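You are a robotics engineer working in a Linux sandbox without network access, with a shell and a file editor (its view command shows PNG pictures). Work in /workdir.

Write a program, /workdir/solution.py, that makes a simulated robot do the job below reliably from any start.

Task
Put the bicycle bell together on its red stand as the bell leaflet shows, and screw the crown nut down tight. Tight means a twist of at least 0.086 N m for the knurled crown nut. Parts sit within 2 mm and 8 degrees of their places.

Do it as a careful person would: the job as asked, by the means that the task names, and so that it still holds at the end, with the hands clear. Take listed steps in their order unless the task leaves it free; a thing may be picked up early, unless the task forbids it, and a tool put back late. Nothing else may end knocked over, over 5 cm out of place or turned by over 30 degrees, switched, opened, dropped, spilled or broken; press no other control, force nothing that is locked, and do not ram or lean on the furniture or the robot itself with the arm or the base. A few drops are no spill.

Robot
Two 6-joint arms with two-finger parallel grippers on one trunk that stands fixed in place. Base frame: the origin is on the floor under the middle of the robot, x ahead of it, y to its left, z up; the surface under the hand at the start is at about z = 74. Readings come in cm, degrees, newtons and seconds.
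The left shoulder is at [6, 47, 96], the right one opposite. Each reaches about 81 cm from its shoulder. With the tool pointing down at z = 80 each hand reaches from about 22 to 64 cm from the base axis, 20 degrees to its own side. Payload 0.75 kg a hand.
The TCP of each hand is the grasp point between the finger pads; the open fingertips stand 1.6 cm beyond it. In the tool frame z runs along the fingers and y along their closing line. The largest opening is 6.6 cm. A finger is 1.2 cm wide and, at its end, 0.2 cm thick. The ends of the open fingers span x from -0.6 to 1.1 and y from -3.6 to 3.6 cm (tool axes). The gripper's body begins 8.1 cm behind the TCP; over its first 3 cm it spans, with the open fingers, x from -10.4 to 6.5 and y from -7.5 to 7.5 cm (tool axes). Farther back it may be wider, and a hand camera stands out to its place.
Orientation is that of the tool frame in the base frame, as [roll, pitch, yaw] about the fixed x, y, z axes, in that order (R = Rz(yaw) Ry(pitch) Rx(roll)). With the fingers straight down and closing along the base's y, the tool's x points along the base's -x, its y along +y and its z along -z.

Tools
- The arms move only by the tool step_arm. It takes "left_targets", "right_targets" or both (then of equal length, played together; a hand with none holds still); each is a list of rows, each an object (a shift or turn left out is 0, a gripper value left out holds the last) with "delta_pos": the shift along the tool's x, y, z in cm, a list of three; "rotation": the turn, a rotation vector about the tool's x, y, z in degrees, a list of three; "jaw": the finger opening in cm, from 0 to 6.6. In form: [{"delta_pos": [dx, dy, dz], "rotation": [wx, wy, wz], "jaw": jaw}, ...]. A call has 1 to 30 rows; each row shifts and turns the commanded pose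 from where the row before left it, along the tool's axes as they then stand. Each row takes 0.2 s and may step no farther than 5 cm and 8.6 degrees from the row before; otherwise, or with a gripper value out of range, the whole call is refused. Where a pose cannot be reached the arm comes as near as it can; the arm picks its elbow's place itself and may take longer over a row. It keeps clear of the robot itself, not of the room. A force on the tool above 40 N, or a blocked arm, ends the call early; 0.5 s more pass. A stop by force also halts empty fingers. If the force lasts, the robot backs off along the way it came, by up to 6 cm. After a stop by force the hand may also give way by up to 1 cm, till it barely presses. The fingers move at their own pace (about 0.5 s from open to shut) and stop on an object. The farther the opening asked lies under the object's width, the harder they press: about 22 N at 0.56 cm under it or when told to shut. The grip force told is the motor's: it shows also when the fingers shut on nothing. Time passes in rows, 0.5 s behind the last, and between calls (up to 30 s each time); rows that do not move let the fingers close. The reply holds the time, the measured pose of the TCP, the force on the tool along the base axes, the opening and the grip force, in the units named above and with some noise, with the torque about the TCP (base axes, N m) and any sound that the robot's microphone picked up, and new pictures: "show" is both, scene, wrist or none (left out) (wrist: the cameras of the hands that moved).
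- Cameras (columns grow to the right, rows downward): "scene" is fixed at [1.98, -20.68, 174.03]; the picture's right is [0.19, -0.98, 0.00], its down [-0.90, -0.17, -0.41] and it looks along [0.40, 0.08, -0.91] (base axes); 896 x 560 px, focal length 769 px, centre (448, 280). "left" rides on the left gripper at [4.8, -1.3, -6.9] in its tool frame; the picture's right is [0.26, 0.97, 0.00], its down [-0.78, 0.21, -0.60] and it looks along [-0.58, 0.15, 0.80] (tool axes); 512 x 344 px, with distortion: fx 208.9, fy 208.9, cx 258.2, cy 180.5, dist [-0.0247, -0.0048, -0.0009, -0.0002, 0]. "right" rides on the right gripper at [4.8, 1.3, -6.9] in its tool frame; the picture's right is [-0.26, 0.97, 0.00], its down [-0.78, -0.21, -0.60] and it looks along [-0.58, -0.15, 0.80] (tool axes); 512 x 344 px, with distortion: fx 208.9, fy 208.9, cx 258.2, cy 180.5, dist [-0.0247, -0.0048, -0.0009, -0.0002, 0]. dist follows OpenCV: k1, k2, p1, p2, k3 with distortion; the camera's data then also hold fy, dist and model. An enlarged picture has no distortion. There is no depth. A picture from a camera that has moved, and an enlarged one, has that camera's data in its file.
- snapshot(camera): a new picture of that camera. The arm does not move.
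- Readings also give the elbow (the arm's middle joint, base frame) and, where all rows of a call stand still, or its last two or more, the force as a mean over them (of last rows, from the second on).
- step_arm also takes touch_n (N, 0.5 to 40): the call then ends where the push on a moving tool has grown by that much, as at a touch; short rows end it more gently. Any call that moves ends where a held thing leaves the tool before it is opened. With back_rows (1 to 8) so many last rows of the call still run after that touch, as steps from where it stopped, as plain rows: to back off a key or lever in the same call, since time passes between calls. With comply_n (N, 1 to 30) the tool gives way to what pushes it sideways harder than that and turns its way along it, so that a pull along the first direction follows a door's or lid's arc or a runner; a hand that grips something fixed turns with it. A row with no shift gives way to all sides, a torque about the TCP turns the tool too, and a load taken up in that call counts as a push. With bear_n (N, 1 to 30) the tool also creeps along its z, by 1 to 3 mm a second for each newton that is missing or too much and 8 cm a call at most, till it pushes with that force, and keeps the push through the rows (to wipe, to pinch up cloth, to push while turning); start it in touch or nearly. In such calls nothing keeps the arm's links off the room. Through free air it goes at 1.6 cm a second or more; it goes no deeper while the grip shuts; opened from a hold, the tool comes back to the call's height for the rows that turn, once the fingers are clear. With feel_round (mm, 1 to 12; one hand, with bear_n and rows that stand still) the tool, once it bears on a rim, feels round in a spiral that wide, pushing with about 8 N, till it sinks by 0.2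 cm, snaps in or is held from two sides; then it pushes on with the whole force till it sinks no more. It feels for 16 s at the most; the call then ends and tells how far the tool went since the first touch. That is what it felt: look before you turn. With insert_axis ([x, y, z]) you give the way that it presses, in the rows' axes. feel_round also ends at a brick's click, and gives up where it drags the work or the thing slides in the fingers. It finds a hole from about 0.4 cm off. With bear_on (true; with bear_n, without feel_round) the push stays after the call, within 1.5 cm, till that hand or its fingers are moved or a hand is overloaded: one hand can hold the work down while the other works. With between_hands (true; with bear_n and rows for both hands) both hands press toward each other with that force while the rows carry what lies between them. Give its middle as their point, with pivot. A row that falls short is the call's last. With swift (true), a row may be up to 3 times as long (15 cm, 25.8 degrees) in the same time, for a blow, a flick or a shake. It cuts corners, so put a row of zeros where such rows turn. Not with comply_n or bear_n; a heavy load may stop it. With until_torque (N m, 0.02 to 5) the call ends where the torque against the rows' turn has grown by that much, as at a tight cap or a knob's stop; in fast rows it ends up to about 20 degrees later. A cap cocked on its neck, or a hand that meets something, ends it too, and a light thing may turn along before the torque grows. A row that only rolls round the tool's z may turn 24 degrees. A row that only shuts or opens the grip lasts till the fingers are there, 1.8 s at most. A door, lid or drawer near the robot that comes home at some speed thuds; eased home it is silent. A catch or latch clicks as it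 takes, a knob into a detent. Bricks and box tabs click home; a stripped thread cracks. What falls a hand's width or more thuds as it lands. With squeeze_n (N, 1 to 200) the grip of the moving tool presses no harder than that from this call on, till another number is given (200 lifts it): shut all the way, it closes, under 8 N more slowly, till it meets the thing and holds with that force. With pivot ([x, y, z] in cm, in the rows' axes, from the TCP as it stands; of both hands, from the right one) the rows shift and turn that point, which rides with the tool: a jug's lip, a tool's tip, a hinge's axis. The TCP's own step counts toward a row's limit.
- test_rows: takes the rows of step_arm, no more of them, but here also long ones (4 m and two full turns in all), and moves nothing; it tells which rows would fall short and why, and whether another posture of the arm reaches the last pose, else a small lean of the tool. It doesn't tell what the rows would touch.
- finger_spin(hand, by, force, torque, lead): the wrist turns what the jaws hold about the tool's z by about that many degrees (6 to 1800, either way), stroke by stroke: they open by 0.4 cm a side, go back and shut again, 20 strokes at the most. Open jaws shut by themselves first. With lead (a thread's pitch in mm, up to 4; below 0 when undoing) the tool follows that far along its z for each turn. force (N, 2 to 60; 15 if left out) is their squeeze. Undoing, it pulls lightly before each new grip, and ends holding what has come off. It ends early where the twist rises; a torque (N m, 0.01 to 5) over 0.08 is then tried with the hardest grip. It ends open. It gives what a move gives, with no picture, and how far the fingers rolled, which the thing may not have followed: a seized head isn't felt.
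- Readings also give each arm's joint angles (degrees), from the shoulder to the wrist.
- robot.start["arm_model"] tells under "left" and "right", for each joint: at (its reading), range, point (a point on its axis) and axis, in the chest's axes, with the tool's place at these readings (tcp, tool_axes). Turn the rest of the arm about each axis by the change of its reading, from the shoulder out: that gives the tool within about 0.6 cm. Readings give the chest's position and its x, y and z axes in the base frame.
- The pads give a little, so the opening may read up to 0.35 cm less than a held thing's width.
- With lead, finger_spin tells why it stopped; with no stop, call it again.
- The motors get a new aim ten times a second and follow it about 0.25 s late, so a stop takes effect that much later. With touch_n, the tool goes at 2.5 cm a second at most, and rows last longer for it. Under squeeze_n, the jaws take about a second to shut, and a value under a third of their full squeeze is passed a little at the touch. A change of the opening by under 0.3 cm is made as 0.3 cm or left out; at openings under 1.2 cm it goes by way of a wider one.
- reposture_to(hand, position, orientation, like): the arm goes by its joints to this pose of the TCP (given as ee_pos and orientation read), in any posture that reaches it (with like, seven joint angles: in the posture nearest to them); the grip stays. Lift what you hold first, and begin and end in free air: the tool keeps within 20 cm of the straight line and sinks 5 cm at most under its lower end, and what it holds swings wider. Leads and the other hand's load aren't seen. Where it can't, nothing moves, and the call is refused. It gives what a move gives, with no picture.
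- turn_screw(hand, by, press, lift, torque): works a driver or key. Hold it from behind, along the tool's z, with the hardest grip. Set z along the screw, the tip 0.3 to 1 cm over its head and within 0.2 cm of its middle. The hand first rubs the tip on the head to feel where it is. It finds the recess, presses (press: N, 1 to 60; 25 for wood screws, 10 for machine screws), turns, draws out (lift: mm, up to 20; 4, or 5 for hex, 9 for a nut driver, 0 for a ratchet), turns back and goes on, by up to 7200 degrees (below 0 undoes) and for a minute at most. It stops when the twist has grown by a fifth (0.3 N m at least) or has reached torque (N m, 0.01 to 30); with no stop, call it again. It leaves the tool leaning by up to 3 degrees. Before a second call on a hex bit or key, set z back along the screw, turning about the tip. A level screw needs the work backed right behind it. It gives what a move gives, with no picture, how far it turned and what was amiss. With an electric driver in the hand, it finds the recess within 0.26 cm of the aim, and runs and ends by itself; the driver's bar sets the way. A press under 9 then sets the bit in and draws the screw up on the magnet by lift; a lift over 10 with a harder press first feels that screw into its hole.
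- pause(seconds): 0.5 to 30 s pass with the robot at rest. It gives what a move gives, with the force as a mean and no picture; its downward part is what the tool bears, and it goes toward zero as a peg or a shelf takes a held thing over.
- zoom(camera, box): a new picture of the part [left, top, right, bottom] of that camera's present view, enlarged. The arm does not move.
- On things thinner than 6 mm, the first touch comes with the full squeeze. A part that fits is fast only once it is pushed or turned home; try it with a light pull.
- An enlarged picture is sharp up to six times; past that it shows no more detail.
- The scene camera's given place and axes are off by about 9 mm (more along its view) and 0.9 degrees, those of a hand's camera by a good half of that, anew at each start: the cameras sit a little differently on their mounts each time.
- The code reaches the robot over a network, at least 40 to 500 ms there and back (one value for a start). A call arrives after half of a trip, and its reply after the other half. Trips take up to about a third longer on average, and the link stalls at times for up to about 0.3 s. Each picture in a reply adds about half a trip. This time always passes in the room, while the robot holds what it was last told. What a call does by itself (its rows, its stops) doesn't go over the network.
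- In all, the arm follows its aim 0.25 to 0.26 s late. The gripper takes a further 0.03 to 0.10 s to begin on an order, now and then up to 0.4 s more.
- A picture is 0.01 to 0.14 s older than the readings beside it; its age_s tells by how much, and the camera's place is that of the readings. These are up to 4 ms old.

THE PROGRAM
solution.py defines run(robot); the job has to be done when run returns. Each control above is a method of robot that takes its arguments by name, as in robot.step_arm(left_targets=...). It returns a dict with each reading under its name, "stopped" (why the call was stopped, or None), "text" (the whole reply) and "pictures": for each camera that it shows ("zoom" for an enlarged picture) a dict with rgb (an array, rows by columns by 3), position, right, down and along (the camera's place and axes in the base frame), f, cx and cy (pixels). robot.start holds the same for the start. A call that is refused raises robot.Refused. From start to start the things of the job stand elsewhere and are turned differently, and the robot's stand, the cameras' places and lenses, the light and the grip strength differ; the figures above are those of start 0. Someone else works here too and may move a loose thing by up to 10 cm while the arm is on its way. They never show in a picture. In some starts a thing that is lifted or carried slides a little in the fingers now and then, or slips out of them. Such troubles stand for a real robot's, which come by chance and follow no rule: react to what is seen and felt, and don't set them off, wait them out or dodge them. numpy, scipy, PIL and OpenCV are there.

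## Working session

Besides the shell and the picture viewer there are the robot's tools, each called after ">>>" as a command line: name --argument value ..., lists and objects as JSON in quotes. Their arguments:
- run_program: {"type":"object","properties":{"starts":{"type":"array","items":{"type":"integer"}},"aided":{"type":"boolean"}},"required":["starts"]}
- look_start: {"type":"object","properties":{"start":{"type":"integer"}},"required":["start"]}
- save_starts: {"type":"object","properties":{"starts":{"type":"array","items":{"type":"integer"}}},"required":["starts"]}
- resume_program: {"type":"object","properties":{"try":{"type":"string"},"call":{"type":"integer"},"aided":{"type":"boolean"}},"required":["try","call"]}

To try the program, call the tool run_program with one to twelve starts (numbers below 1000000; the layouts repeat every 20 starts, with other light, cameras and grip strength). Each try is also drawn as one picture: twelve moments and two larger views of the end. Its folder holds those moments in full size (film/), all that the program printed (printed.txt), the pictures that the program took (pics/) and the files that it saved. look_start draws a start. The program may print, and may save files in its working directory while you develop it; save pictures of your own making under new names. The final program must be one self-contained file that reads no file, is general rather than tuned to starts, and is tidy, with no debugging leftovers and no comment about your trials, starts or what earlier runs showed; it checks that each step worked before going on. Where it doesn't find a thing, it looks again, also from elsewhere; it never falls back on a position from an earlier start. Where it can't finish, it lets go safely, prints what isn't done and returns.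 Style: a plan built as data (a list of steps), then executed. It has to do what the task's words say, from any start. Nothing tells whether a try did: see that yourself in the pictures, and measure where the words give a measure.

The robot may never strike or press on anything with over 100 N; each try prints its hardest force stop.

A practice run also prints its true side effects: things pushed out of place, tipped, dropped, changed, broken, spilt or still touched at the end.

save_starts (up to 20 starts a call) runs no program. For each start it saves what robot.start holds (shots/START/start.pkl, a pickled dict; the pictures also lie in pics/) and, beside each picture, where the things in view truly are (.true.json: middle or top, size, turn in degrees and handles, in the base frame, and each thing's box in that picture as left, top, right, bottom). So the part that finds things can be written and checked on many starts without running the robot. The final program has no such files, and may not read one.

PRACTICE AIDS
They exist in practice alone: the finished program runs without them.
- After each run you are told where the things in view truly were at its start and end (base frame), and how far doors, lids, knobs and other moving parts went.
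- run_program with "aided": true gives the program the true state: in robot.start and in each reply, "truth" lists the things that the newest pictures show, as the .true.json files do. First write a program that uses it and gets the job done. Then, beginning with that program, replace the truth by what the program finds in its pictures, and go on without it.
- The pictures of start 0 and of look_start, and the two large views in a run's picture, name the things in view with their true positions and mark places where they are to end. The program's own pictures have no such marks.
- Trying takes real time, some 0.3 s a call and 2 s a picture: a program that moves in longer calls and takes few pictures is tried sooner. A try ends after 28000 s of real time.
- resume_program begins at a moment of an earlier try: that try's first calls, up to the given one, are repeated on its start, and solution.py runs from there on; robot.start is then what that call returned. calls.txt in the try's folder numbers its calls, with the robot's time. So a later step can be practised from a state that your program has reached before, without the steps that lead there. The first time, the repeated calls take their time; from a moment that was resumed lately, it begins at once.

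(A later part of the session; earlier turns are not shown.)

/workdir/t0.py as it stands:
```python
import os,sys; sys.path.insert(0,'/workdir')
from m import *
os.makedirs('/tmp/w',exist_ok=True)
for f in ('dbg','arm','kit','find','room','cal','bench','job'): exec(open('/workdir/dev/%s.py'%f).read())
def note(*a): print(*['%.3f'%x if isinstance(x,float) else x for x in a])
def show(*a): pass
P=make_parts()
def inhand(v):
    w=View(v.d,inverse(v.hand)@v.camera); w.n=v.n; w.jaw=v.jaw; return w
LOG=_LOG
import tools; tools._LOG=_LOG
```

```bash
cd /workdir && cat dev/kit.py dev/room.py
```

```text
# ---------------------------------------------------------------- the kit

BOARD, TABLE = (-14.0, 12.0, -26.0, 26.0), -0.9
BELL = np.array([0.0, 0.0, 7.0])
FOOT_TOP, PLATE = 1.98, 6.21
LEVER_PIN, GEAR_PIN, SPRING_PIN, EAR_PIN = (-1.7, -0.8), (-0.1, 1.5), (0.9, -1.6), (0.12, 1.02)

FOOT = soft_box(-4.5, 4.5, -6.5, 6.5, 0.0, FOOT_TOP, 0.27)
CRADLE = join([soft_box(x, x + 0.79, y, y + 1.58, 1.7, 5.19, 0.25) for x in (-1.49, 0.7) for y in (-5.79, 4.21)])
HANDLEBAR = lathe([(0, -6.39), (1.06, -6.39), (1.06, 6.39), (0, 6.39)], count=32).at(pose((0, 0, 4.33)) @ about(0, 90))
BASE = join([lathe([(0, 5.92), (2.7, 5.92), (2.7, PLATE), (0, PLATE)], count=48),
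             loft([[(*(2.55 * a), PLATE), (*(2.55 * a), 6.51), (*(2.7 * a), 6.51), (*(2.7 * a), PLATE)]
                   for a in circle(40, -94, 176)]),
             pin(0.53, PLATE, 6.49, 0), pin(0.38, 6.49, 8.75, 0.05), pin(0.245, 8.75, 9.7, 0.105),
             pin(0.2, PLATE, 7.08, 0.08, LEVER_PIN), pin(0.2, PLATE, 7.08, 0.08, GEAR_PIN),
             pin(0.35, PLATE, 6.45, 0, SPRING_PIN), pin(0.15, 6.45, 7.07, 0.07, SPRING_PIN)])
STAND = FOOT + CRADLE + HANDLEBAR + BASE
# Room left for the leaflet and whatever else stands behind the board.
SURROUNDINGS = join([box(0, 0.5, -50, -6, 0, 33).at(pose((16.2, 0, TABLE)) @ about(1, 36)),
                     box(21, 30, -6, 16, 4.5, 5), box(16, 30, 16, 45, 4.5, 5)])
# The board has a peg for each of these parts. The camera looks for them there first.
HOMES = {'gear': spun(8.2, (-8.55, 11.5, 0.6)), 'pinion': spun(12.9, (-8.55, 19, 0.8)),
         'rotor': spun(90, (-0.53, 12.5, 0.8)),
         'first ring': pose((-0.25, 20, 0.8)), 'second ring': pose((6.6, 20, 0.8))}
BLOCKS = box(-10.5, -6.05, -15.34, -10.8, 0, 0.9) + box(-8.8, -6.23, -20.26, -19.68, 0, 0.9)
PEGS = join([pin(0.6, 0, 0.8, 0, (3.0, -20.55)), pin(0.21, 0.8, 1.14, 0, (3.0, -20.55)),
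             *(pin(0.55, 0, home[2, 3], 0, home[:2, 3]) for home in HOMES.values())])
# The heights of the table, the board, the blocks and the stand's foot.
LEVELS = np.array([TABLE, 0, 0.9, FOOT_TOP])

# Each part has its origin where its bore meets its underside.
LEVER_OUTLINE = [(2.5, -0.43), (2.5, 0.43), (0.56, 0.43), (0.47, 1.05), (0.14, 1.35), (-0.2, 1.09), (-0.28, 0.46),
                 (-0.49, 0.15), *teeth(191.9 + 4.83 * np.arange(-2, 3), 4.83, 2.24, 2.37, 0.8, 0.25), (-0.27, -0.43)]
LEVER = join([prism(LEVER_OUTLINE, 0, 0.24, (0, 0)), tube(0.26, 0.435, 0.24, 0.67),
              pin(0.15, 0.24, 0.85, 0.07, EAR_PIN), soft_box(2.3, 3.79, -0.47, 0.51, 0, 1.5, 0.23)])
SPRING = join([*(bush(0.22, 0.355, 0.225, 0.028).at(pose((x, 0, 0))) for x in (-1, 1)),
               helix(0.23, 0.043, 1.21, 8).at(pose(0.265 * UP)).weighted(0.2)])
GEAR = cog(22, 0.226, 0.838, 0.935, 0.76, 0.3, 0.5).at(pose((0, 0, 0.3))) + tube(0.226, 0.45, 0, 0.3).weighted(0.2)
PINION = cog(14, 0.407, 0.565, 0.662, 0.74, 0.29, 0.62)
WING = soft_box(0.59, 2.04, -0.48, 0.48, 0, 0.25, 0.06) + pin(0.18, 0.25, 0.85, 0.07, (1.5, 0))
ROTOR = bush(0.41, 0.675, 0.99) + WING + WING.at(spun(180))
RING = bush(0.27, 0.65, 0.4)
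NUT = join([cog(20, 0.25, 0.739, 0.803, 0.73, 0.42, 0.905),
            lathe(circle(6, 0, 90) * (0.725, 0.33) + (0, 0.905), count=20, crease=0)])
DOME = lathe([(0.27, 2.1), (2.0, 1.5), (2.77, 0.5), (2.77, 0), (2.89, 0),
              *(circle(12, 0, 88.1) ** (0.7, 1) * (2.89, 1.75) + (0, 0.45)), (0.27, 2.1), (2.0, 1.5)], count=64)
# The dome mirrors its surroundings, so its outline counts for less than its rim and its hole.
DOME.weights[(DOME.edges[:, :2, 2].max(1) > 0.5) & (DOME.edges[:, :2, 2].max(1) < 2.09)] *= 0.3
DOME.weights[np.linalg.norm(DOME.edges[:, :2, :2], axis=2).max(1) < 0.3] *= 5


def all_round(count):
    return np.arange(count) * 360 / count


def pinches(centre, width, yaws, rolls=(0,), cost=0.0):
    """Grips on a part at a point, as (pose of the hand, width, cost). With no yaw the jaws close along the part's y."""
    hands = (spun(np.array(yaws), centre)[:, None, None, None] @ about(0, np.array(rolls))[:, None, None]
             @ about(1, all_round(60))[:, None] @ pose(np.outer((-0.25, 0, 0.25), (1, 0, 0))))
    costs = cost + (wrap(np.array(rolls), 90)[:, None, None] / 8) ** 2 + np.array([0.25, 0, 0.25])
    costs = np.broadcast_to(costs, hands.shape[:4])
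    return [(hand, width, each) for hand, each in zip(hands.reshape(-1, 4, 4), costs.ravel())]


class Part:
    """A part of the bell: its shape, how it can be held and where it is thought to be.

    It looks the same in so many turns about its z, and may swing about that by these angles unnoticed. Its bore opens
    at its mouth, and the jaws open by the slack to let it go. Its clarity is the share of its edges that show for sure
    on the bell. Its spot is the point under it where it last was."""

    def __init__(self, name, mesh, turns, grips, swings=(), mouth=(0, 0, 0), slack=0.6, clarity=0.35):
        self.name, self.mesh, self.turns, self.swings = name, mesh, turns, swings
        self.mouth, self.slack, self.clarity = np.array(mouth, float), slack, clarity
        self.grips, self.widths, self.costs = (np.array(column) for column in zip(*grips))
        # The camera can't see a mouth that lies behind the fingers.
        self.costs += 3 * np.maximum(-apply(inverse(self.grips), self.mouth)[:, 0] - 1, 0) ** 2
        self.grudges, self.cloud = np.zeros(len(grips)), mesh.cloud(0.14)
        self.middle = (self.cloud.min(0) + self.cloud.max(0)) / 2
        self.radius = np.linalg.norm(self.cloud - self.middle, axis=1).max()
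        self.twins = about(2, all_round(turns))
        self.pose, self.spot, self.sketchbook = HOMES.get(name), np.zeros(3), None

    def under(self, where):
        return np.r_[apply(where, self.middle)[:2], apply(where, self.cloud)[:, 2].min()]

    def likelihood(self, where):
        """A small bonus for lying upright, and a penalty for standing on end."""
        height = apply(where, self.middle)[..., 2] - apply(where, self.cloud)[..., 2].min(-1)
        return 0.05 * where[..., 2, 2] - 0.6 * (np.maximum(height - self.middle[2], 0) / self.radius) ** 2

    def shun(self, grip):
        """Makes a grip that has failed, and those like it, less attractive."""
        likeness = np.sum(self.grips[:, :3, :3] * self.grips[grip, :3, :3], axis=(1, 2)) - 3
        self.grudges = 0.8 * self.grudges + 2.5 * np.exp(4 * likeness)

    def nearest_twin(self, where, other):
        twins = where @ self.twins
        return twins[np.argmax(np.sum(twins[:, :3, :3] * other[:3, :3], axis=(1, 2)))]

    def apart(self, a, b):
        """How unlike two poses of the part look, in degrees, with a millimetre counting as two."""
        step = gap(self.nearest_twin(a, b), b, apply(b, self.middle))
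        return np.linalg.norm(step[3:]) + 20 * np.linalg.norm(apply(a, self.middle) - apply(b, self.middle))


def make_parts():
    ring = pinches((0, 0, 0.14), 1.3, all_round(24))
    coil = pinches((0, 0, 0.265), 0.52, (0, 180), (-18, -6, 0, 6, 18, 60, 72, 84, 90, 96, 108, 120))
    # Taken by its ends, the spring swings round unless the fingertips lie along the axes of its eyes.
    eyes = [(hand @ pose(0.22 * UP), width, cost)
            for hand, width, cost in pinches((0, 0, 0.12), 2.7, (90, 270), cost=-2) if abs(hand[2, 2]) < 0.15]
    # A finger that brushes a wing turns the rotor in the grip.
    wings = (WING + WING.at(spun(180))).cloud(0.14)
    hub = [grip for grip in pinches((0, 0, 0.55), 1.35, np.add.outer((0, 180), range(-45, 46, 9)).ravel())
           if gripper_distance(apply(inverse(grip[0]), wings), 1.25, 1.35).min() > 0.12]
    return {part.name: part for part in (
        Part('lever', LEVER, 1, pinches((3.05, 0.02, 0.6), 0.98, (0, 180))
             + pinches((3.05, 0.02, 0.75), 1.49, (90, 270), cost=0.5)),
        Part('spring', SPRING, 2, coil + eyes, slack=0.4, clarity=0.26),
        Part('gear', GEAR, 22, pinches((0, 0, 0.48), 1.87, all_round(22))),
        Part('pinion', PINION, 14, pinches((0, 0, 0.26), 1.32, all_round(28))),
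        Part('rotor', ROTOR, 2, hub, swings=range(12, 180, 12)),
        Part('first ring', RING, 24, ring), Part('second ring', RING, 24, ring),
        Part('dome', DOME, 24, pinches((0, 0, 0.27), 5.78, all_round(24)), mouth=(0, 0, 2.1)),
        Part('nut', NUT, 20, pinches((0, 0, 0.42), 1.6, all_round(20))))}


# ---------------------------------------------------------------- keeping clear

DOWN = about(1, 180)
ATTITUDES = np.array([about(2, yaw) @ about(1, pitch) @ about(0, roll) @ DOWN for yaw in range(0, 360, 15)
                      for pitch in range(-45, 46, 9) for roll in range(-30, 31, 10)])


def floor(points, margin=0.1):
    x, y = points[..., 0], points[..., 1]
    on_board = (x > BOARD[0] - margin) & (x < BOARD[1] + margin) & (y > BOARD[2] - margin) & (y < BOARD[3] + margin)
    return np.where(on_board, 0.0, TABLE)


def ground(points):
    """The height of what lies under points: the bell's base, the stand's foot, the board or the table."""
    x, y, z = np.moveaxis(np.abs(points), -1, 0)
    over_base, over_foot = (np.hypot(x, y) < 2.6) & (z > 5), (x < 4.3) & (y < 6.3) & (z > 1)
    return np.select([over_base, over_foot], [PLATE, FOOT_TOP], floor(points, -0.2))


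def headroom(hands, jaw):
    """For each pose of the hand, how far the gripper stays over board and table."""
    corners = apply(hands, gripper_corners(jaw))
    return np.min(corners[..., 2] - floor(corners) - np.repeat([0, 0.3], [16, 8]), axis=-1)


def under_bell(hand):
    return np.all(np.abs(hand[:3, 3]) < (4, 6.5, 4))


def drawn_back(hand, height):
    """A pose of the hand, raised at right angles to its closing line, or backed well out from under the bell."""
    if under_bell(hand):
        return hand @ pose(-1.7 * height * UP)
    return pose(height * unit(UP - hand[2, 1] * hand[:3, 1])) @ hand


class Room:
    """What the hands have to keep clear of, as named clouds of points."""

    def __init__(self):
        rim = np.array([(BOARD[i], BOARD[j], 0) for i, j in ((0, 2), (1, 2), (1, 3), (0, 3))])
        self.clouds = {'base': BASE.cloud(0.14), 'stand': (FOOT + CRADLE + HANDLEBAR).cloud(0.5),
                       'supports': (BLOCKS + PEGS).cloud(0.3), 'surroundings': SURROUNDINGS.cloud(2.0),
                       'rim': np.linspace(rim, np.roll(rim, 1, axis=0), 150).reshape(-1, 3)}

    def put(self, part, where):
        part.pose = where
        if where is None:
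            self.clouds.pop(part.name, None)
        else:
            self.clouds[part.name], part.spot = apply(where, part.cloud), part.under(where)

    def points(self, skip=()):
        return np.concatenate([cloud for name, cloud in self.clouds.items() if name not in skip])

    def clearance(self, hands, narrow, wide, skip=()):
        """For each pose of the hand, how near the gripper comes to anything."""
        points, places = self.points(skip), hands[:, :3, 3]
        points = points[np.linalg.norm(points - places.mean(0), axis=1) < 22 + np.ptp(places, axis=0).max()]
        distances = gripper_distance(apply(inverse(hands), points), narrow, wide)
        return np.minimum(headroom(hands, wide), distances.min(1, initial=9))

    def load_clearance(self, hands, load, skip=()):
        """For each pose of the hand, how near the points that it carries come to anything."""
        points = apply(hands, load)
        distance = cKDTree(self.points(skip)).query(points, distance_upper_bound=3)[0]
        return np.minimum(distance, points[..., 2] - floor(points)).min(1)

    def route(self, arm, goal, jaw):
        """Joint angles that lead to the goal, rising as little as keeps the hand and its load clear."""
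        start, best = arm.pose, (-np.inf, None)
        for rise in (0, 2, 4, 7, 11, 16):
            ends = []
            for end in (start, goal):
                height = min(rise, max(20 - end[2, 3], 0))
                inward = unit((arm.shoulder - end[:3, 3]) * (1, 1, 0)) * max(height - 4, 0) * 0.4
                ends.append(arm.joints_for(between(end, pose(UP * height + inward) @ end, 4)))
            up, down = ends[0], ends[1][::-1]
            across = np.linspace(up[-1], down[0], int(np.abs(down[0] - up[-1]).max() / 4) + 6)
            path = np.r_[up, across, down, arm.joints_for(goal)[None]]
            hands = arm.hand_at(path)
            room = np.minimum(self.clearance(hands, min(jaw, arm.jaw), max(jaw, arm.jaw)), arm.chain.leeway(path))
            if arm.load:
                room = np.minimum(room, self.load_clearance(hands, apply(arm.held, arm.load.cloud[::6])))
            away = np.minimum(*(np.linalg.norm(hands[:, :3, 3] - end[:3, 3], axis=1) + min(there, 0.4) - 0.2
                                for end, there in ((start, room[0]), (goal, room[-1]))))
            spare = np.min(room - np.minimum(away * np.where(away > 0, 0.4, 1), 2.0)) - 3 * np.any(path[:, 2] < 16)
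            if spare > best[0]:
                best = spare, path
            if spare >= 0:
                break
        if best[0] < 0: note('   tight route', best[0])  #D
        return best[1]

    def go(self, arm, goal, jaw=None):
        if goal is None:
            raise Setback('there is no room for the hand')
        arm.follow(self.route(arm, goal, arm.jaw if jaw is None else jaw), 0.7 if arm.load else 1.0, jaw=jaw)
        arm.halt()

    def vantage(self, arm, point, distance, cost, margin=1.5):
        """The cheapest free pose from which the camera sees the point between the open fingers."""
        eye = inverse(arm.palm)[:3, 3]
        hands = pose(point) @ ATTITUDES @ pose(-eye - distance * unit((0.6, 0, 0.9) - eye))
        joints = arm.joints_for(hands)
        allowed = arm.chain.allows(joints, 1.5)
        hands, joints = hands[allowed], joints[allowed]
        order = np.argsort(cost(unit(apply(hands, eye) - point), joints))
        for first in range(0, len(order), 20):
            batch = hands[order[first:first + 20]]
            free = batch[self.clearance(batch, WIDEST, WIDEST) > margin]
            if len(free):
                return free[0]
        return None

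    def park(self, arm):
        self.go(arm, arm.hand_at(np.array([3.0 * arm.side, -20, 112, 0, 88, 0])), WIDEST)
```

```bash
cd /workdir && cat dev/arm.py
```

```text
# ---------------------------------------------------------------- the gripper

# The hand's frame has the tool's axes and lies midway between the fingertips.
TIPS = pose((0.36, 0, 1.6))
WIDEST = 6.6
# A finger's sections: distance behind the tip, then its back, front, inner and outer face.
FINGER = np.array([(0.0, -0.5, 0.5, -0.01, 0.16), (3.0, -1.63, 1.05, 0.31, 1.55), (4.5, -2.2, 1.33, 0.47, 2.24),
                   (5.6, -2.6, 2.45, 0.4, 2.5), *((behind, -3.0, 2.7, 0.2, 2.6) for behind in (7.0, 8.2, 9.7))])
# The body and the camera: back, front, half width, and distance behind the tips.
BODY = ((-10.8, 6.2, 7.5, 9.7), (3.0, 6.4, 2.8, 7.6))


def finger_sections(jaw, side):
    return np.array([[(x, side * (jaw / 2 + y), -behind) for x, y in
                      ((back, inner), (front, inner), (front, outer), (back, outer))[::side]]
                     for behind, back, front, inner, outer in FINGER[::-1]])


def fingers(jaw, sections=len(FINGER)):
    stacks = [finger_sections(jaw, side)[-sections:] for side in (1, -1)]
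    return join([loft([*stack, np.tile(stack[-1].mean(0), (4, 1))], 0) for stack in stacks])


def gripper_corners(jaw):
    body = [(x, y, -behind) for back, front, half, behind in BODY for x in (back, front) for y in (-half, half)]
    return np.r_[finger_sections(jaw, 1)[-2:].reshape(-1, 3), finger_sections(jaw, -1)[-2:].reshape(-1, 3), body]


def gripper_distance(points, narrow, wide):
    """How far points of the hand's frame lie from the gripper while its jaws move between two openings."""
    x, y, z = points[..., 0], np.abs(points[..., 1]), points[..., 2]
    back, front, inner, outer = (np.interp(-z, FINGER[:, 0], column) for column in FINGER.T[1:])
    distance = np.maximum.reduce([z, 0.93 * (back - x), x - front,
                                  narrow / 2 + inner - y, 0.9 * (y - wide / 2 - outer)])
    for back, front, half, behind in BODY:
        distance = np.minimum(distance, np.maximum.reduce([z + behind, back - x, x - front, y - half]) - 0.3)
    return distance


# ---------------------------------------------------------------- the arms

# The middle of the area that both hands reach, at the height of a board on the table, in the base frame.
WORKPLACE = np.array([44.0, 0.0, 74.9])


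class Setback(Exception):
    """A step did not go as planned."""


def joint_rates(forward, q, pivot):
    """The step about the pivot that one degree of each joint makes."""
    here = forward(q)
    return np.transpose([gap(moved, here, pivot) / 0.01 for moved in forward(q + 0.01 * np.eye(6))])


class Chain:
    """An arm as its motors read it. Tool poses are given from the shoulder, along the chest's axes."""

    LOW, HIGH = np.array([-150, -60, 27, -100, 14, -165]), np.array([150, 66, 160, 100, 120, 165])
    SOFTNESS, FRICTION = np.array([0, 1.4, 0.7, 4.0, 2.1, 10]), np.array([0.18, 0.28, 0.28, 0.11, 0.3, 0.15])
    # A joint that doesn't slide still creeps towards its aim, with these time constants in seconds.
    CREEP = np.array([18, 46, 14, 40, 45, 100])
    # Points along the upper front edge of the robot's own pedestal.
    PEDESTAL = np.array([(11.5, y, -12.4) for y in range(-12, 13)])

    def __init__(self, start, hand):
        model = start['arm_model'][hand]
        shoulder, elbow, wrist = np.array(model['point'])[[1, 3, 5]]
        links = np.diff([shoulder, elbow, wrist, model['tcp']], axis=0)
        self.upper, self.fore, self.last = np.linalg.norm(links, axis=1)
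        self.bend = np.degrees(np.arccos(unit(elbow - shoulder)[2])) - model['at'][1]
        self.root = pose(np.round(start['chest position'], 1) + shoulder)

    def forward(self, q):
        waist, shoulder, elbow, roll, pitch, spin = np.moveaxis(q, -1, 0)
        return (about(2, waist) @ about(1, shoulder + self.bend) @ pose(UP * self.upper) @ about(1, elbow - self.bend)
                @ pose(UP * self.fore) @ about(2, roll) @ about(1, pitch) @ about(2, spin) @ pose(UP * self.last))

    def backward(self, tool):
        x, y, z = np.moveaxis(tool[..., :3, 3] - self.last * tool[..., :3, 2], -1, 0)
        span, waist, lean = np.sqrt(x * x + y * y + z * z), np.arctan2(y, x), np.arctan2(np.hypot(x, y), z)
        rise, fall = (np.arccos(np.clip((a * a + span * span - b * b) / (2 * a * span), -1, 1))
                      for a, b in ((self.upper, self.fore), (self.fore, self.upper)))
        w = np.swapaxes(about(2, np.degrees(waist)) @ about(1, np.degrees(lean + fall)), -1, -2) @ tool
        angles = [waist, lean - rise, rise + fall, np.arctan2(w[..., 1, 2], w[..., 0, 2]),
                  np.arccos(np.clip(w[..., 2, 2], -1, 1)), np.arctan2(w[..., 2, 1], -w[..., 2, 0])]
        return np.degrees(np.stack(angles, axis=-1)) + [0, -self.bend, self.bend, 0, 0, 0]

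    def leeway(self, q):
        """How far the gripper stays from the pedestal."""
        hand = self.forward(q) @ TIPS
        edge = (self.PEDESTAL - hand[..., None, :3, 3] * (1, 0, 1)) @ hand[..., :3, :3]
        return gripper_distance(edge, 0, WIDEST).min(-1)

    def allows(self, q, margin=0.5):
        return np.all((q > self.LOW) & (q < self.HIGH), axis=-1) & (self.leeway(q) > margin)

    def holding(self, q):
        """The aim that just bears the arm's weight, and how far it may stray before friction lets a joint slide."""
        def height(q):
            elbow = self.upper * np.cos(np.radians(q[..., 1] + self.bend))
            return 0.384 * elbow + apply(self.forward(q), (-0.5, 0, -13.5))[..., 2]

        lift = (height(q[..., None, :] + 0.01 * np.eye(6)) - height(q)[..., None]) / 0.01 * self.SOFTNESS
        return q + lift, self.FRICTION + 0.7 * np.abs(lift)


class Arm:
    """One arm, seen in the world frame: the stand's, with its origin on the board under the bell.

    The joints' offsets and the places of shoulder and camera are learnt from pictures of the stand."""

    DOUBT = np.array([2, 0.5, 0.5, 4, 2.5, 2.5, 0.5, 0.5, 0.6, 0.7, 0.7, 0.7, 10, 10, 1, 0.3, 0.3, 1])

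    def __init__(self, robot, hand):
        self.robot, self.hand, self.side = robot, hand, 1 if hand == 'left' else -1
        self.chain, self.signs = Chain(robot.start, hand), np.array([-self.side, 1, 1, -self.side, 1, -self.side])
        self.read(robot.start)
        self.aim = self.q.copy()
        self.lens = robot.start['pictures'][hand]
        self.given_mount = inverse(self.chain.root @ self.chain.forward(self.q)) @ camera_pose(self.lens)
        self.palm = inverse(self.given_mount) @ TIPS
        self.given_root, self.sightings = pose(-WORKPLACE) @ self.chain.root, []
        self.errors, self.covariance = np.zeros(18), np.diag(self.DOUBT ** 2)
        self.world, self.load, self.held, self.width = pose(), None, None, None

    def read(self, reply):
        """Merges the readings of the joints and of the tool's pose, both of which are rounded."""
        axes = Rotation.from_euler('xyz', reply[f'{self.hand}_orientation'], degrees=True).as_matrix()
        tool = inverse(self.chain.root) @ pose(reply[f'{self.hand}_ee_pos'], axes)
        q = np.delete(reply[f'{self.hand}_joint angles'], 2) * self.signs
        weight = np.array([4, 4, 4, 0.8, 0.8, 0.8])
        rates = joint_rates(self.chain.forward, q, tool[:3, 3]) * weight[:, None]
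        misfit = gap(tool, self.chain.forward(q), tool[:3, 3]) * weight
        self.q = q + np.linalg.solve(rates.T @ rates + np.eye(6), rates.T @ misfit)
        self.jaw, self.squeeze, self.reply = reply[f'{self.hand}_width'], reply[f'{self.hand}_grip_force'], reply
        self.time = reply['t']  #D

    # Calibration

    def links(self, errors):
        """The shoulder in the world and the camera on the tool."""
        return (self.world @ nudge(errors[12:], self.given_root[:3, 3]) @ self.given_root,
                nudge(errors[6:12], self.given_mount[:3, 3]) @ self.given_mount)

    def camera_at(self, q, errors=None):
        errors = self.errors if errors is None else errors
        root, mount = self.links(errors)
        return root @ self.chain.forward(q + errors[:6]) @ mount

    def hand_at(self, q):
        return self.camera_at(q) @ self.palm

    def joints_for(self, hand):
        root, mount = self.links(self.errors)
        return self.chain.backward(inverse(root) @ hand @ inverse(mount @ self.palm)) - self.errors[:6]

    def joints_on_from_here(self, hands):
        q = self.joints_for(hands)
        if np.abs(q - self.q).max() > 180:
            raise Setback('the wrist cannot turn so far')
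        return q

    def wrench(self, point, spin):
        """The hand with the last joint's axis through a point, leaning from the vertical no more than it must."""
        x, y, _ = point - self.shoulder
        hands = (spun(np.degrees(np.arctan2(y, x)), point) @ about(1, 180 - np.arange(25)) @ about(2, spin)
                 @ pose(-UP * TIPS[2, 3]) @ self.links(self.errors)[1] @ self.palm)
        return hands[np.argmax(self.joints_for(hands)[:, 2] > 40)]

    def strain(self, hands):
        """How ill the arm's posture suits fine work at these poses; infinite where it can't reach."""
        q = self.joints_for(hands)
        _, _, elbow, roll, pitch, spin = np.moveaxis(q, -1, 0)
        excess = np.maximum([(62 - elbow) / 14, (45 - elbow) / 4, np.abs(roll) / 60, (36 - pitch) / 14,
                             (pitch - 105) / 10, (np.abs(spin) - 152) / 10], 0)
        return np.where(self.chain.allows(q), np.sum(excess ** 2, axis=0), np.inf)

    def obliquity(self, hands):
        """The angle from the vertical at which the camera sees the fingertips."""
        return np.degrees(np.arccos(hands[..., 2, :3] @ unit(inverse(self.palm)[:3, 3])))

    @property
    def shoulder(self):
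        return self.links(self.errors)[0][:3, 3]

    @property
    def pose(self):
        return self.hand_at(self.q)

    @property
    def twist(self):
        """The torque that works against a clockwise turn of the tool."""
        return -self.chain.forward(self.q)[:3, 2] @ self.reply[f'{self.hand}_moment']

    def doubt(self, q, pivot):
        """The covariance of a thing's pose, as this camera would see it."""
        here = self.camera_at(q)
        rates = np.transpose([gap(self.camera_at(q, self.errors + 0.01 * e), here, pivot) / 0.01 for e in np.eye(18)])
        return rates @ self.covariance @ rates.T + WOBBLE

    def learn(self, view, match, pivot):
        """Takes in where a picture shows the stand."""
        weight = np.linalg.cholesky(inverse(inverse(match.information + 1e-3 * np.eye(6)) + WOBBLE)).T
        self.sightings.append((view.q, inverse(match.pose) @ view.camera, weight))
        joints = np.array([q for q, _, _ in self.sightings])

        def misfit(errors):
            pairs = zip(self.sightings, self.camera_at(joints, errors))
            return np.concatenate([errors / self.DOUBT]
                                  + [weight @ gap(seen, camera, pivot) for (_, seen, weight), camera in pairs])

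        result = least_squares(misfit, self.errors, loss='soft_l1', f_scale=3, max_nfev=12)
        self.errors, self.covariance = result.x, inverse(result.jac.T @ result.jac + np.diag(0.01 / self.DOUBT ** 2))
        note('learn', self.hand, match.score, gap(self.sightings[-1][1], view.camera, pivot), gap(self.sightings[-1][1], self.camera_at(view.q), pivot))  #D

    # Pictures

    def picture(self, point, span):
        """An enlarged picture that shows about this many cm around the point, from top to bottom."""
        camera, lens = self.camera_at(self.q), self.lens
        local, size = apply(inverse(camera), point), np.array(lens['rgb'].shape[1::-1]) / 2
        half = size * np.clip(lens['f'] * span / local[2] / (2 * size[1]), 1 / 6, 1)
        middle = np.clip([lens['cx'], lens['cy']] + lens['f'] * local[:2] / local[2], half, 2 * size - half)
        reply = self.robot.zoom(camera=self.hand, box=np.r_[middle - half, middle + half].tolist())
        view = View(reply['pictures']['zoom'], camera)
        view.q, view.hand = self.q, self.pose
        view.fingers = fingers(self.jaw).at(view.hand)
        record(self, view)  #D
        return view

    # Motion

    def rows(self, aims):
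        poses = self.chain.forward(np.array([self.aim, *aims]))
        return [{'delta_pos': step[:3, 3].round(4).tolist(), 'rotation': turn_vector(step[:3, :3]).round(4).tolist()}
                for step in inverse(poses[:-1]) @ poses[1:]]

    def send(self, aims, jaw=None, **options):
        rows = self.rows(aims)
        if jaw is not None:
            rows[0]['jaw'] = float(np.clip(jaw, 0, WIDEST))
        for first in range(0, len(rows), 30):
            self.read(self.robot.step_arm(**{f'{self.hand}_targets': rows[first:first + 30]}, **options))
            self.aim = aims[:first + 30][-1]
            trace(self)  #D
            if self.reply['stopped']:
                reason, self.aim = self.reply['stopped'], self.q
                self.halt()
                raise Setback(reason)

    def take_aim(self, aim):
        """Sets the commanded pose outright, whereas rows only move it on from wherever it is."""
        tool = self.chain.root @ self.chain.forward(aim)
        angles = Rotation.from_matrix(tool[:3, :3]).as_euler('xyz', degrees=True)
        try:
            reply = self.robot.reposture_to(hand=self.hand, position=tool[:3, 3].tolist(), orientation=angles.tolist(),
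                                            like=np.insert(aim * self.signs, 2, 0).tolist())
        except self.robot.Refused:
            note('   refused')  #D
            aims = np.linspace(self.aim, aim, min(int(np.abs(aim - self.aim).max() / 2) + 4, 31))[1:]
            reply = self.robot.step_arm(**{f'{self.hand}_targets': self.rows(aims)})
        self.read(reply)
        self.aim = self.q if reply['stopped'] else aim
        trace(self)  #D

    def halt(self):
        """Aims so that the joints creep no further."""
        self.take_aim(self.chain.holding(self.q)[0])
        self.wait(0.5)

    def follow(self, path, speed=1.0, **options):
        """Moves through the joint angles of a path, starting and ending gently and aiming ahead of the friction."""
        corners = np.array([self.q, *path])
        path = np.concatenate([np.linspace(a, b, int(np.abs(b - a).max() / 2) + 2)
                               for a, b in zip(corners, corners[1:])])
        tools = self.chain.forward(path)
        steps = inverse(tools[:-1]) @ tools[1:]
        strides = np.maximum.reduce([np.linalg.norm(steps[:, :3, 3], axis=1) / 3.0,
                                     np.linalg.norm(turn_vector(steps[:, :3, :3]), axis=1) / 6.0,
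                                     np.abs(np.diff(path, axis=0)).max(1) / 7.5])
        length = np.r_[0, np.cumsum(1e-9 + strides)]
        count = int(length[-1] / speed + 4.5)
        pace = np.minimum(np.minimum(np.arange(count) + 0.5, np.arange(count)[::-1] * 0.8 + 0.3), 3)
        marks = length[-1] * np.r_[0, 0, np.cumsum(pace)] / pace.sum()
        path = np.transpose([np.interp(marks, length, column) for column in path.T])
        aims, play = self.chain.holding(path)
        lead = self.aim - aims[0]
        for k, travel in enumerate(path[np.minimum(np.arange(len(path)) + 2, len(path) - 1)] - path):
            lead = np.clip(lead + np.clip(10 * travel, -0.7, 0.7), -0.88 * play[k], 0.88 * play[k])
            aims[k] += lead
        self.send(aims, **options)

    def shift(self, goal, speed=0.2, **options):
        """A short straight move."""
        self.follow(self.joints_on_from_here(between(self.pose, goal, 4)), speed, **options)

    def grip(self, jaw, **options):
        self.send([self.aim] * 3, jaw, **options)

    def spin(self, angle, pace, **options):
        """Turns the last joint alone, by so many degrees a row, and tells whether nothing stopped it."""
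        try:
            self.send(np.linspace(self.aim, self.aim + angle * np.eye(6)[5], int(abs(angle) / pace) + 2)[1:], **options)
        except Setback:
            return False
        return True

    def error(self, target, point):
        return gap(target, self.pose, apply(self.pose, point))

    def slide(self, target):
        """A short quick move, good to about a millimetre."""
        goal = self.joints_on_from_here(target)
        aim, play = self.chain.holding(goal)
        self.take_aim(aim + np.clip(8 * (goal - self.q), -0.92 * play, 0.92 * play))
        self.wait(0.5)

    def creep(self, error, point):
        """Aims within the friction of the big joints, so that a point of the hand slowly makes up an error."""
        rates = joint_rates(self.hand_at, self.q, apply(self.pose, point))
        aim, play = self.chain.holding(self.q)
        scatter = np.linalg.norm(inverse(rates) * np.repeat([0.02, 0.11], 3), axis=1)
        push = np.maximum(0.9 * play - 1.1 * scatter, 0.02)[:3]
        weight = np.array([100, 100, 35])
        system = np.r_[weight[:, None] * rates[:3, :3] * push * 4 / self.chain.CREEP[:3], 0.25 * np.eye(3)]
        aim[:3] += push * lsq_linear(system, np.r_[weight * np.clip(error[:3], -0.12, 0.12), 0, 0, 0], (-1, 1)).x
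        self.take_aim(aim)

    def wait(self, seconds):
        self.read(self.robot.pause(seconds=seconds))
        trace(self)  #D

    def settle(self, target, across, along, point=(0, 0, 0), slides=4, rounds=50):
        """Brings a point of the hand to within these distances of its target, sideways and in height; returns the miss.

        Each new aim jolts the wrist a little, so an aim is kept for as long as it helps."""
        self.wait(0.5)
        last = -np.inf
        t0, aims = self.time, 0  #D
        for _ in range(rounds):
            error = self.error(target, point)
            side, height, angle = np.linalg.norm(error[:2]), abs(error[2]), np.linalg.norm(error[3:])
            miss = (side / 0.03) ** 2 + height / 0.05
            if slides and (side > max(across, 0.16) or height > max(along, 0.25) or angle > 1.0):
                self.slide(target)
                slides, last = slides - 1, -np.inf
            elif side < across and height < along and last < np.inf:
                break
            elif miss < last - 0.15:
                self.wait(1.5)
                last = miss
            else:
                self.creep(error, point)
                last = np.inf
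                aims += 1  #D
        note('   settled', _, 'slides left', slides, 'aims', aims, 's', int(self.time - t0), error)  #D
        return np.linalg.norm(self.error(target, point)[:3])
```

```bash
cd /workdir && cat dev/stress.py dev/res.py dev/e24.py dev/dbg.py; for r in runs/037_* runs/038_* runs/039_*; do echo "$r: $(grep -c Setback $r/printed.txt) $(grep Setback $r/printed.txt | cut -c9-75 | sort | uniq -c | sort -rn | head -4 | tr -s ' ' | tr '\n' ';')"; done
```

```text
# practice-only harness: lets parts fall during a carry, to exercise the recovery
_send, _go, _DROPS = Arm.send, Room.go, {}
_R = np.random.default_rng(int(time.time()))
CHANCE = 0.5
def go(self, arm, goal, jaw=None):
    _LOG['carry'] = True
    try: _go(self, arm, goal, jaw)
    finally: _LOG['carry'] = False
def send(self, aims, jaw=None, **options):
    if self.load and _LOG.get('carry') and len(aims) > 14 and self.load.name not in _DROPS:
        _DROPS[self.load.name] = 1
        if _R.random() < CHANCE:
            k = int(_R.integers(5, len(aims) - 3)); aims = aims[:k + 3]
            rows = self.rows(aims); rows[k]['jaw'] = float(min(self.width + 0.7, 6.6))
            for first in range(0, len(rows), 30):
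                self.read(self.robot.step_arm(**{f'{self.hand}_targets': rows[first:first + 30]}))
                if self.reply['stopped']: break
            self.aim = self.q; self.halt(); _send(self, [self.aim] * 3, 0); self.wait(1.0)
            note('FORCED', self.load.name, self.pose[:3, 3])
            raise Setback('forced drop')
    _send(self, aims, jaw, **options)
Arm.send, Room.go = send, go
def restore(robot, run, number):
    class R: start = pickle.load(open('/workdir/shots/0/start.pkl', 'rb'))
    job = Job(R); now = robot.start['t']; r = robot.pause(seconds=.5)
    arms, hand, parts, fitted, S = pickle.load(open('/workdir/runs/%s/state%02d.pkl' % (run, number), 'rb'))[:5]
    aims = {}
    with open('/workdir/runs/%s/trace.pkl' % run, 'rb') as f:
        while True:
            try: x = pickle.load(f)
            except EOFError: break
            if x[1] <= now + .05: aims[x[0]] = x[2]; hand = x[0]
    for h, a in job.arms.items():
        a.chain.__dict__.update(arms[h].pop('chain_')); a.__dict__.update(arms[h]); a.robot = robot; a.aim = aims[h]; a.read(r)
    job.arm = job.arms[hand]
    for n, (where, spot) in parts.items(): job.room.put(job.parts[n], where); job.parts[n].spot = spot
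    job.fitted = {job.parts[n] for n in fitted}
    if S is not None: _LOG['S'] = S
    return job
def yaw_of(robot, hand, name='nut'):
    return [(t['name'].split()[-1], t['yaw']) for t in robot.snapshot(camera=hand)['truth'] if name in t['name'] or 'dome' in t['name']]
def run(robot):
    job = restore(robot, '041_start829', 7)
    gear = job.parts['gear']; job.room.put(gear, None); gear.spot = np.array([-2.7, -0.2, 1.98])
    attempt(job, *PLAN[7], tries=5)
    attempt(job, *PLAN[-1])
import pickle, time  #D
np.set_printoptions(precision=3, suppress=True, linewidth=220)  #D
_LOG = {'false': False, 'n': 0, 't': 0.0, 'cpu': time.process_time()}  #D
def note(*a):  #D
    with open('log.txt', 'a') as f: print('[%d %d]' % (_LOG['t'], time.process_time() - _LOG['cpu']), *['%.3f' % x if isinstance(x, float) else np.round(x, 3) if isinstance(x, (list, np.ndarray)) and len(x) and not isinstance(x[0], (str, tuple)) else x for x in a], file=f)  #D
def record(arm, view):  #D
    _LOG['n'] += 1; view.n = _LOG['n']  #D
    with open('views.pkl', 'ab') as f: pickle.dump(dict(n=view.n, png=cv2.imencode('.png', view.rgb)[1], f=view.f, cx=view.centre[0] + .5, cy=view.centre[1] + .5, camera=view.camera, q=view.q, hand=view.hand, jaw=arm.jaw, arm=arm.hand, t=arm.time, tag=_LOG.get('tag', '')), f)  #D
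def trace(arm):  #D
    _LOG['t'] = arm.time  #D
    with open('trace.pkl', 'ab') as f: pickle.dump((arm.hand, arm.time, np.array(arm.aim), arm.q, arm.jaw, arm.reply[arm.hand + '_contact_force'], arm.reply[arm.hand + '_grip_force'], _LOG.get('tag', ''), arm.reply[arm.hand + '_moment']), f)  #D
def show(view, meshes, text='', cover=None):  #D
    im = cv2.resize(view.rgb[:, :, ::-1], None, fx=1.5, fy=1.5, interpolation=cv2.INTER_CUBIC)  #D
    for mesh, col in zip(meshes if isinstance(meshes, list) else [meshes], ((0, 255, 0), (0, 0, 255), (255, 255, 0), (255, 0, 255))):  #D
        for p in (view.project(view.outline(mesh, cover, 5.)[0])[0] + .5) * 1.5 - .5: cv2.circle(im, tuple(np.round(p * 4).astype(int)), 3, col, -1, cv2.LINE_AA, 2)  #D
    cv2.putText(im, '%d t%d %s' % (view.n, _LOG['t'], text), (4, 40), 0, .7, (0, 255, 255), 2, cv2.LINE_AA)  #D
    _LOG['s'] = _LOG.get('s', 0) + 1; cv2.imwrite('s%03d.jpg' % _LOG['s'], im)  #D
def spy(arm, *names):  #D
    if 'truth' not in arm.robot.start: return  #D
    T = arm.robot.snapshot(camera=arm.hand)['truth']  #D
    for t in T + arm.robot.start['truth']:  #D
        if t['name'] == 'bell stand': _LOG.setdefault('S', np.array(t['centre']) * (1, 1, 0) + (0, 0, 74.9))  #D
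    for t in T:  #D
        if any(n.split()[-1] == t['name'].split()[-1] for n in names): note('      truth', t['name'], np.array(t['centre']) - _LOG.get('S', 0), 'yaw', t['yaw'], 'tilt', t['tilt'])  #D
def save(job, number):  #D
    note('## step', number, 'calls', _LOG.get('calls'))  #D
    pickle.dump(({h: {k: v for k, v in a.__dict__.items() if k not in ('robot', 'load', 'chain', 'reply')} | {'chain_': a.chain.__dict__} for h, a in job.arms.items()}, job.arm.hand, {n: (p.pose, p.spot) for n, p in job.parts.items()}, [p.name for p in job.fitted], _LOG.get('S')), open('state%02d.pkl' % number, 'wb'))  #D
runs/037_start600: 0 
runs/037_start602: 0 
runs/037_start604: 0 
runs/037_start605: 1  1 (fit the gear): stopped in row 22 (left hand): the held thing left ;
runs/037_start607: 0 
runs/037_start609: 9  5 (fit the spring): the spring is not where it was expected; 1 (fit the spring): there is no way to move the spring; 1 (fit the spring): the spring has moved; 1 (fit the spring): stopped in row 7 (left hand): the held thing left;
runs/037_start610: 0 
runs/037_start611: 1  1 (fit the dome): stopped in row 9 (right hand): the held thing left ;
runs/037_start614: 9  8 (fit the lever): the lever has shifted in the fingers; 1 (fit the lever): the stand is not where it was;
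runs/037_start615: 0 
runs/037_start616: 1  1 (fit the spring): the fingers missed the spring;
runs/037_start617: 1  1 (fit the spring): the fingers missed the spring;
runs/038_start701: 1  1 (fit the spring): the spring lies badly in the fingers;
runs/038_start703: 0 
runs/038_start706: 0 
runs/038_start708: 0 
runs/038_start709: 2  1 (fit the spring): the spring has shifted in the fingers; 1 (fit the spring): stopped in row 13 (right hand): the held thing le;
runs/038_start710: 1  1 (calibrate the left arm): the fingertips were not seen well enough;
runs/038_start712: 0 
runs/038_start713: 0 
runs/038_start714: 20  19 (start the nut): there is no way to move the nut; 1 (start the nut): stopped in row 12 (right hand): the held thing lef;
runs/038_start717: 2  2 (fit the spring): the fingers missed the spring;
runs/038_start718: 0 
runs/038_start719: 0 
runs/039_start800: 0 
runs/039_start801: 0 
runs/039_start802: 0 
runs/039_start804: 1  1 (start the nut): the nut is not where it was expected;
runs/039_start805: 0 
runs/039_start807: 1  1 (fit the spring): the fingers missed the spring;
runs/039_start809: 40  20 (clear the hands): row 1 steps farther than a row can; nothing move; 6 (fit the spring): row 1 steps farther than a row can; nothing moved; 4 (fit the spring): there is no way to move the spring; 3 (fit the spring): the spring has moved;
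runs/039_start811: 1  1 (fit the lever): the lever is not where it was expected;
runs/039_start814: 3  1 (start the nut): stopped in row 7 (right hand): the held thing left; 1 (start the nut): stopped in row 3 (right hand): the held thing left; 1 (screw the nut down tight): the nut does not get tight;
runs/039_start815: 0 
runs/039_start816: 1  1 (start the nut): stopped in row 8 (right hand): the held thing left;
runs/039_start817: 0 
```

```bash
cd /workdir && cat fake.py sp2.py sp8.py; grep -n "NUT\|spun\|SETBACK\|settled" runs/043_start1006/log.txt | tail -n +1 | awk -F: '$1>0' | grep -n -A12 -m1 "NUT" | cut -c1-200
```

```text
# planner check on the true layouts, with nominal calibration
import pickle,numpy as np,os,json,glob,sys,time
os.makedirs('/tmp/w',exist_ok=True); os.chdir('/tmp/w')
exec(open('/workdir/solution.py').read())
LAST=[0]
def note(*a):
    if a[0]=='way': LAST[0]=a[3]
NAMES={'thumb lever':'lever','return spring':'spring','chrome dome':'dome','knurled crown nut':'nut'}
def from_truth(part,t,S):
    off={'lever':46.3}.get(part.name,0)
    c=apply(spun(-off),part.cloud); c=(c.min(0)+c.max(0))/2
    w=pose(np.array(t['centre'])-S)@spun(t['yaw'])@pose(-c)@spun(-off)
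    if t['tilt']>60: w=w@pose(part.middle)@about(0,t['tilt'])@pose(-part.middle)
    low=apply(w,part.cloud); return raised(w,(floor(low).max() if w[2,3]<.6 else .9)-low[:,2].min())
def setup(s):
    class R: start=pickle.load(open('/workdir/shots/%d/start.pkl'%s,'rb'))
    T={}
    for f in sorted(glob.glob('/workdir/shots/%d/pics/*.true.json'%s)):
        d=json.load(open(f)); d=d if isinstance(d,list) else d.get('things',d)
        for t in d: T.setdefault(t['name'],t)
    S=np.array(T['bell stand']['centre'])*(1,1,0)+(0,0,74.9)
    job=Job(R)
    for a in job.arms.values(): a.errors[12:15]=WORKPLACE-S
    for k,n in NAMES.items():
        if k in T: job.room.put(job.parts[n],from_truth(job.parts[n],T[k],S))
    return job,S
if __name__=='__main__':
  for s in map(int,sys.argv[2:]):
    job,S=setup(s); print('start',s,S[:2])
    for name,f,*a in PLAN:
        if f is not Job.mount or name.startswith('check'): continue
        seat=a[0]; part=job.parts[seat.name]; t=time.time()
        for k in range(3):
            if part.pose is None or (sys.argv[1]!='all' and part.name not in sys.argv[1].split(',')): break
            try: way,direct=job.choose(seat,(7,10,14)[k])
            except Setback: print('  ',part.name,'NONE'); break
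            kind='seat' if direct else 'REST'; LAST[0]=way.cost
            _,arm,grip,tg=way; g=part.grips[grip]; h=tg@g
            print('   %-11s'%part.name,kind,'%.1f'%LAST[0],arm.hand[0],'w',part.widths[grip],'pick',arm.joints_for(part.pose@g).round().astype(int),'place',arm.joints_for(h).round().astype(int),'obl %d tilt %d roll %d left %d'%(arm.obliquity(h),180-slant(h),np.degrees(np.arcsin(h[2,1])),slant(tg)),np.round(job.letting_go(part,h,part.widths[grip],seat.heights),2),tg[:2,3].round(),'mouth',apply(inverse(g),part.mouth).round(1),'%.1fs'%(time.time()-t))
            if kind=='seat': break
            job.room.put(part,spun(heading(tg),(*tg[:2,3],0)) if slant(tg)<50 else tg)
        job.room.put(part,seat.pose)
from t0 import *
if __name__=='__main__': V=views('runs/041_start809')
sp=P['spring']
def offline_examine(part,vs,spot,reach=1.0,extra=None):
    covers=[fingers(v.jaw).at(v.hand)+STAND+PEGS if extra is None else fingers(v.jaw).at(v.hand)+STAND+PEGS+extra for v in vs]
    merits,options=[],[]
    for order in (slice(None), slice(None, None, -1)):
        merit, guesses = recognise(vs[order][0], part, spot, reach, covers[order][0])
        merits.append(merit)
        upright = [spun(heading(guess), apply(guess, part.middle)) @ pose(-part.middle) for guess in guesses if slant(guess) < 25]
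        for guess, tilt in [(guess, 6) for guess in guesses] + [(guess, 0.05) for guess in upright[:1]]:
            where, matches = reconcile(vs[order], covers[order], part, guess, tilt)
            where, bonus = come_to_rest(part, where)
            options.append((sum(map(rating, matches)) * (1 + bonus), min(match.score for match in matches), where))
    r, score, where = max(options, key=lambda option: option[0])
    return merits,score,where,r
if __name__=='__main__':
    G=[]
    for pair,close in (((358,359),(360,361)),((364,365),(366,367)),((370,371),(372,373,374)),((377,378),(379,380))):
        vs=[V[n] for n in pair]; spot=np.array(vs[0].tag.split()[-3:],float)
        m,s,T,r=offline_examine(sp,vs,spot); print(m,s,slant(T),heading(T))
        for n in close+pair:
            v=V[n]; M=best_fit(v,sp.mesh,T,sigmas(.1,.1,.1,8,8,3),.9,5,cover=fingers(v.jaw).at(v.hand),pivot=apply(T,sp.middle))
            print(n,M.score,slant(M.pose)); G.append((n,M.pose))
    pickle.dump(G,open('/tmp/w/spG.pkl','wb'))
    ims=[overlay(V[n],sp.mesh.at(T),k=2,crop=(480,400),text=str(n),gain=1.3) for n,T in G[:16]]
    cv2.imwrite('pics/b.png',np.vstack([np.hstack(ims[i:i+4]) for i in range(0,16,4)]))
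from t0 import *
import re
X=pickle.load(open('/tmp/w/spex.pkl','rb')); R={k:pickle.load(open('/tmp/w/spres%s.pkl'%k,'rb')) for k in sys.argv[1:]}
for i,(run,t,ds,line,truth) in enumerate(X):
    m=re.search(r'\[([^\]]*)\] yaw (\S+) tilt (\S+)',truth[10:]) if truth else None
    tr=np.array(m[1].split(),float) if m else None
    s='%3d %s %4d '%(i,run[5:8]+run[-4:].replace('t','_'),t)
    T=R[sys.argv[1]][i][2]; p=apply(T,(0,0,.26)); s+='(%5.1f %5.1f %4.1f) '%tuple(p)
    s+=('T%3s'%m[3] if m and np.linalg.norm((tr-p)[:2])<1.2 else 'far ' if m else '    ')
    for k in R:
        mer,sc,T,r,c=R[k][i]; s+=' | %.2f %.2f t%3d %s'%(mer,sc,slant(T),'*' if sc>.25 and sc+mer>.71 else ' ')
    print(s)
for k in R: print(k,np.mean([r[4] for r in R[k]]))
51:411:[2340 170] NUT [0.002 0.004 9.392]
52-415:[2350 170]    settled 3 slides left 3 aims 1 s 5 [-0.004  0.012 -0.024  0.027  0.069  0.042]
53-416:[2354 170]    spun True -0.035 1.520 [-0.141  0.126  0.287]
54-419:[2360 172] SETBACK screw the nut down tight the nut is not on its thread
55-433:[2752 226] SETBACK screw the nut down tight there is no way to move the nut
56-439:[2791 232] SETBACK screw the nut down tight there is no way to move the nut
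57-445:[2834 236] SETBACK screw the nut down tight there is no way to move the nut
58-451:[2872 242] SETBACK screw the nut down tight there is no way to move the nut
59-457:[2911 246] SETBACK screw the nut down tight there is no way to move the nut
60-463:[2948 251] SETBACK screw the nut down tight there is no way to move the nut
61-469:[2987 256] SETBACK screw the nut down tight there is no way to move the nut
62-475:[3024 262] SETBACK screw the nut down tight there is no way to move the nut
63-481:[3064 267] SETBACK screw the nut down tight there is no way to move the nut
```

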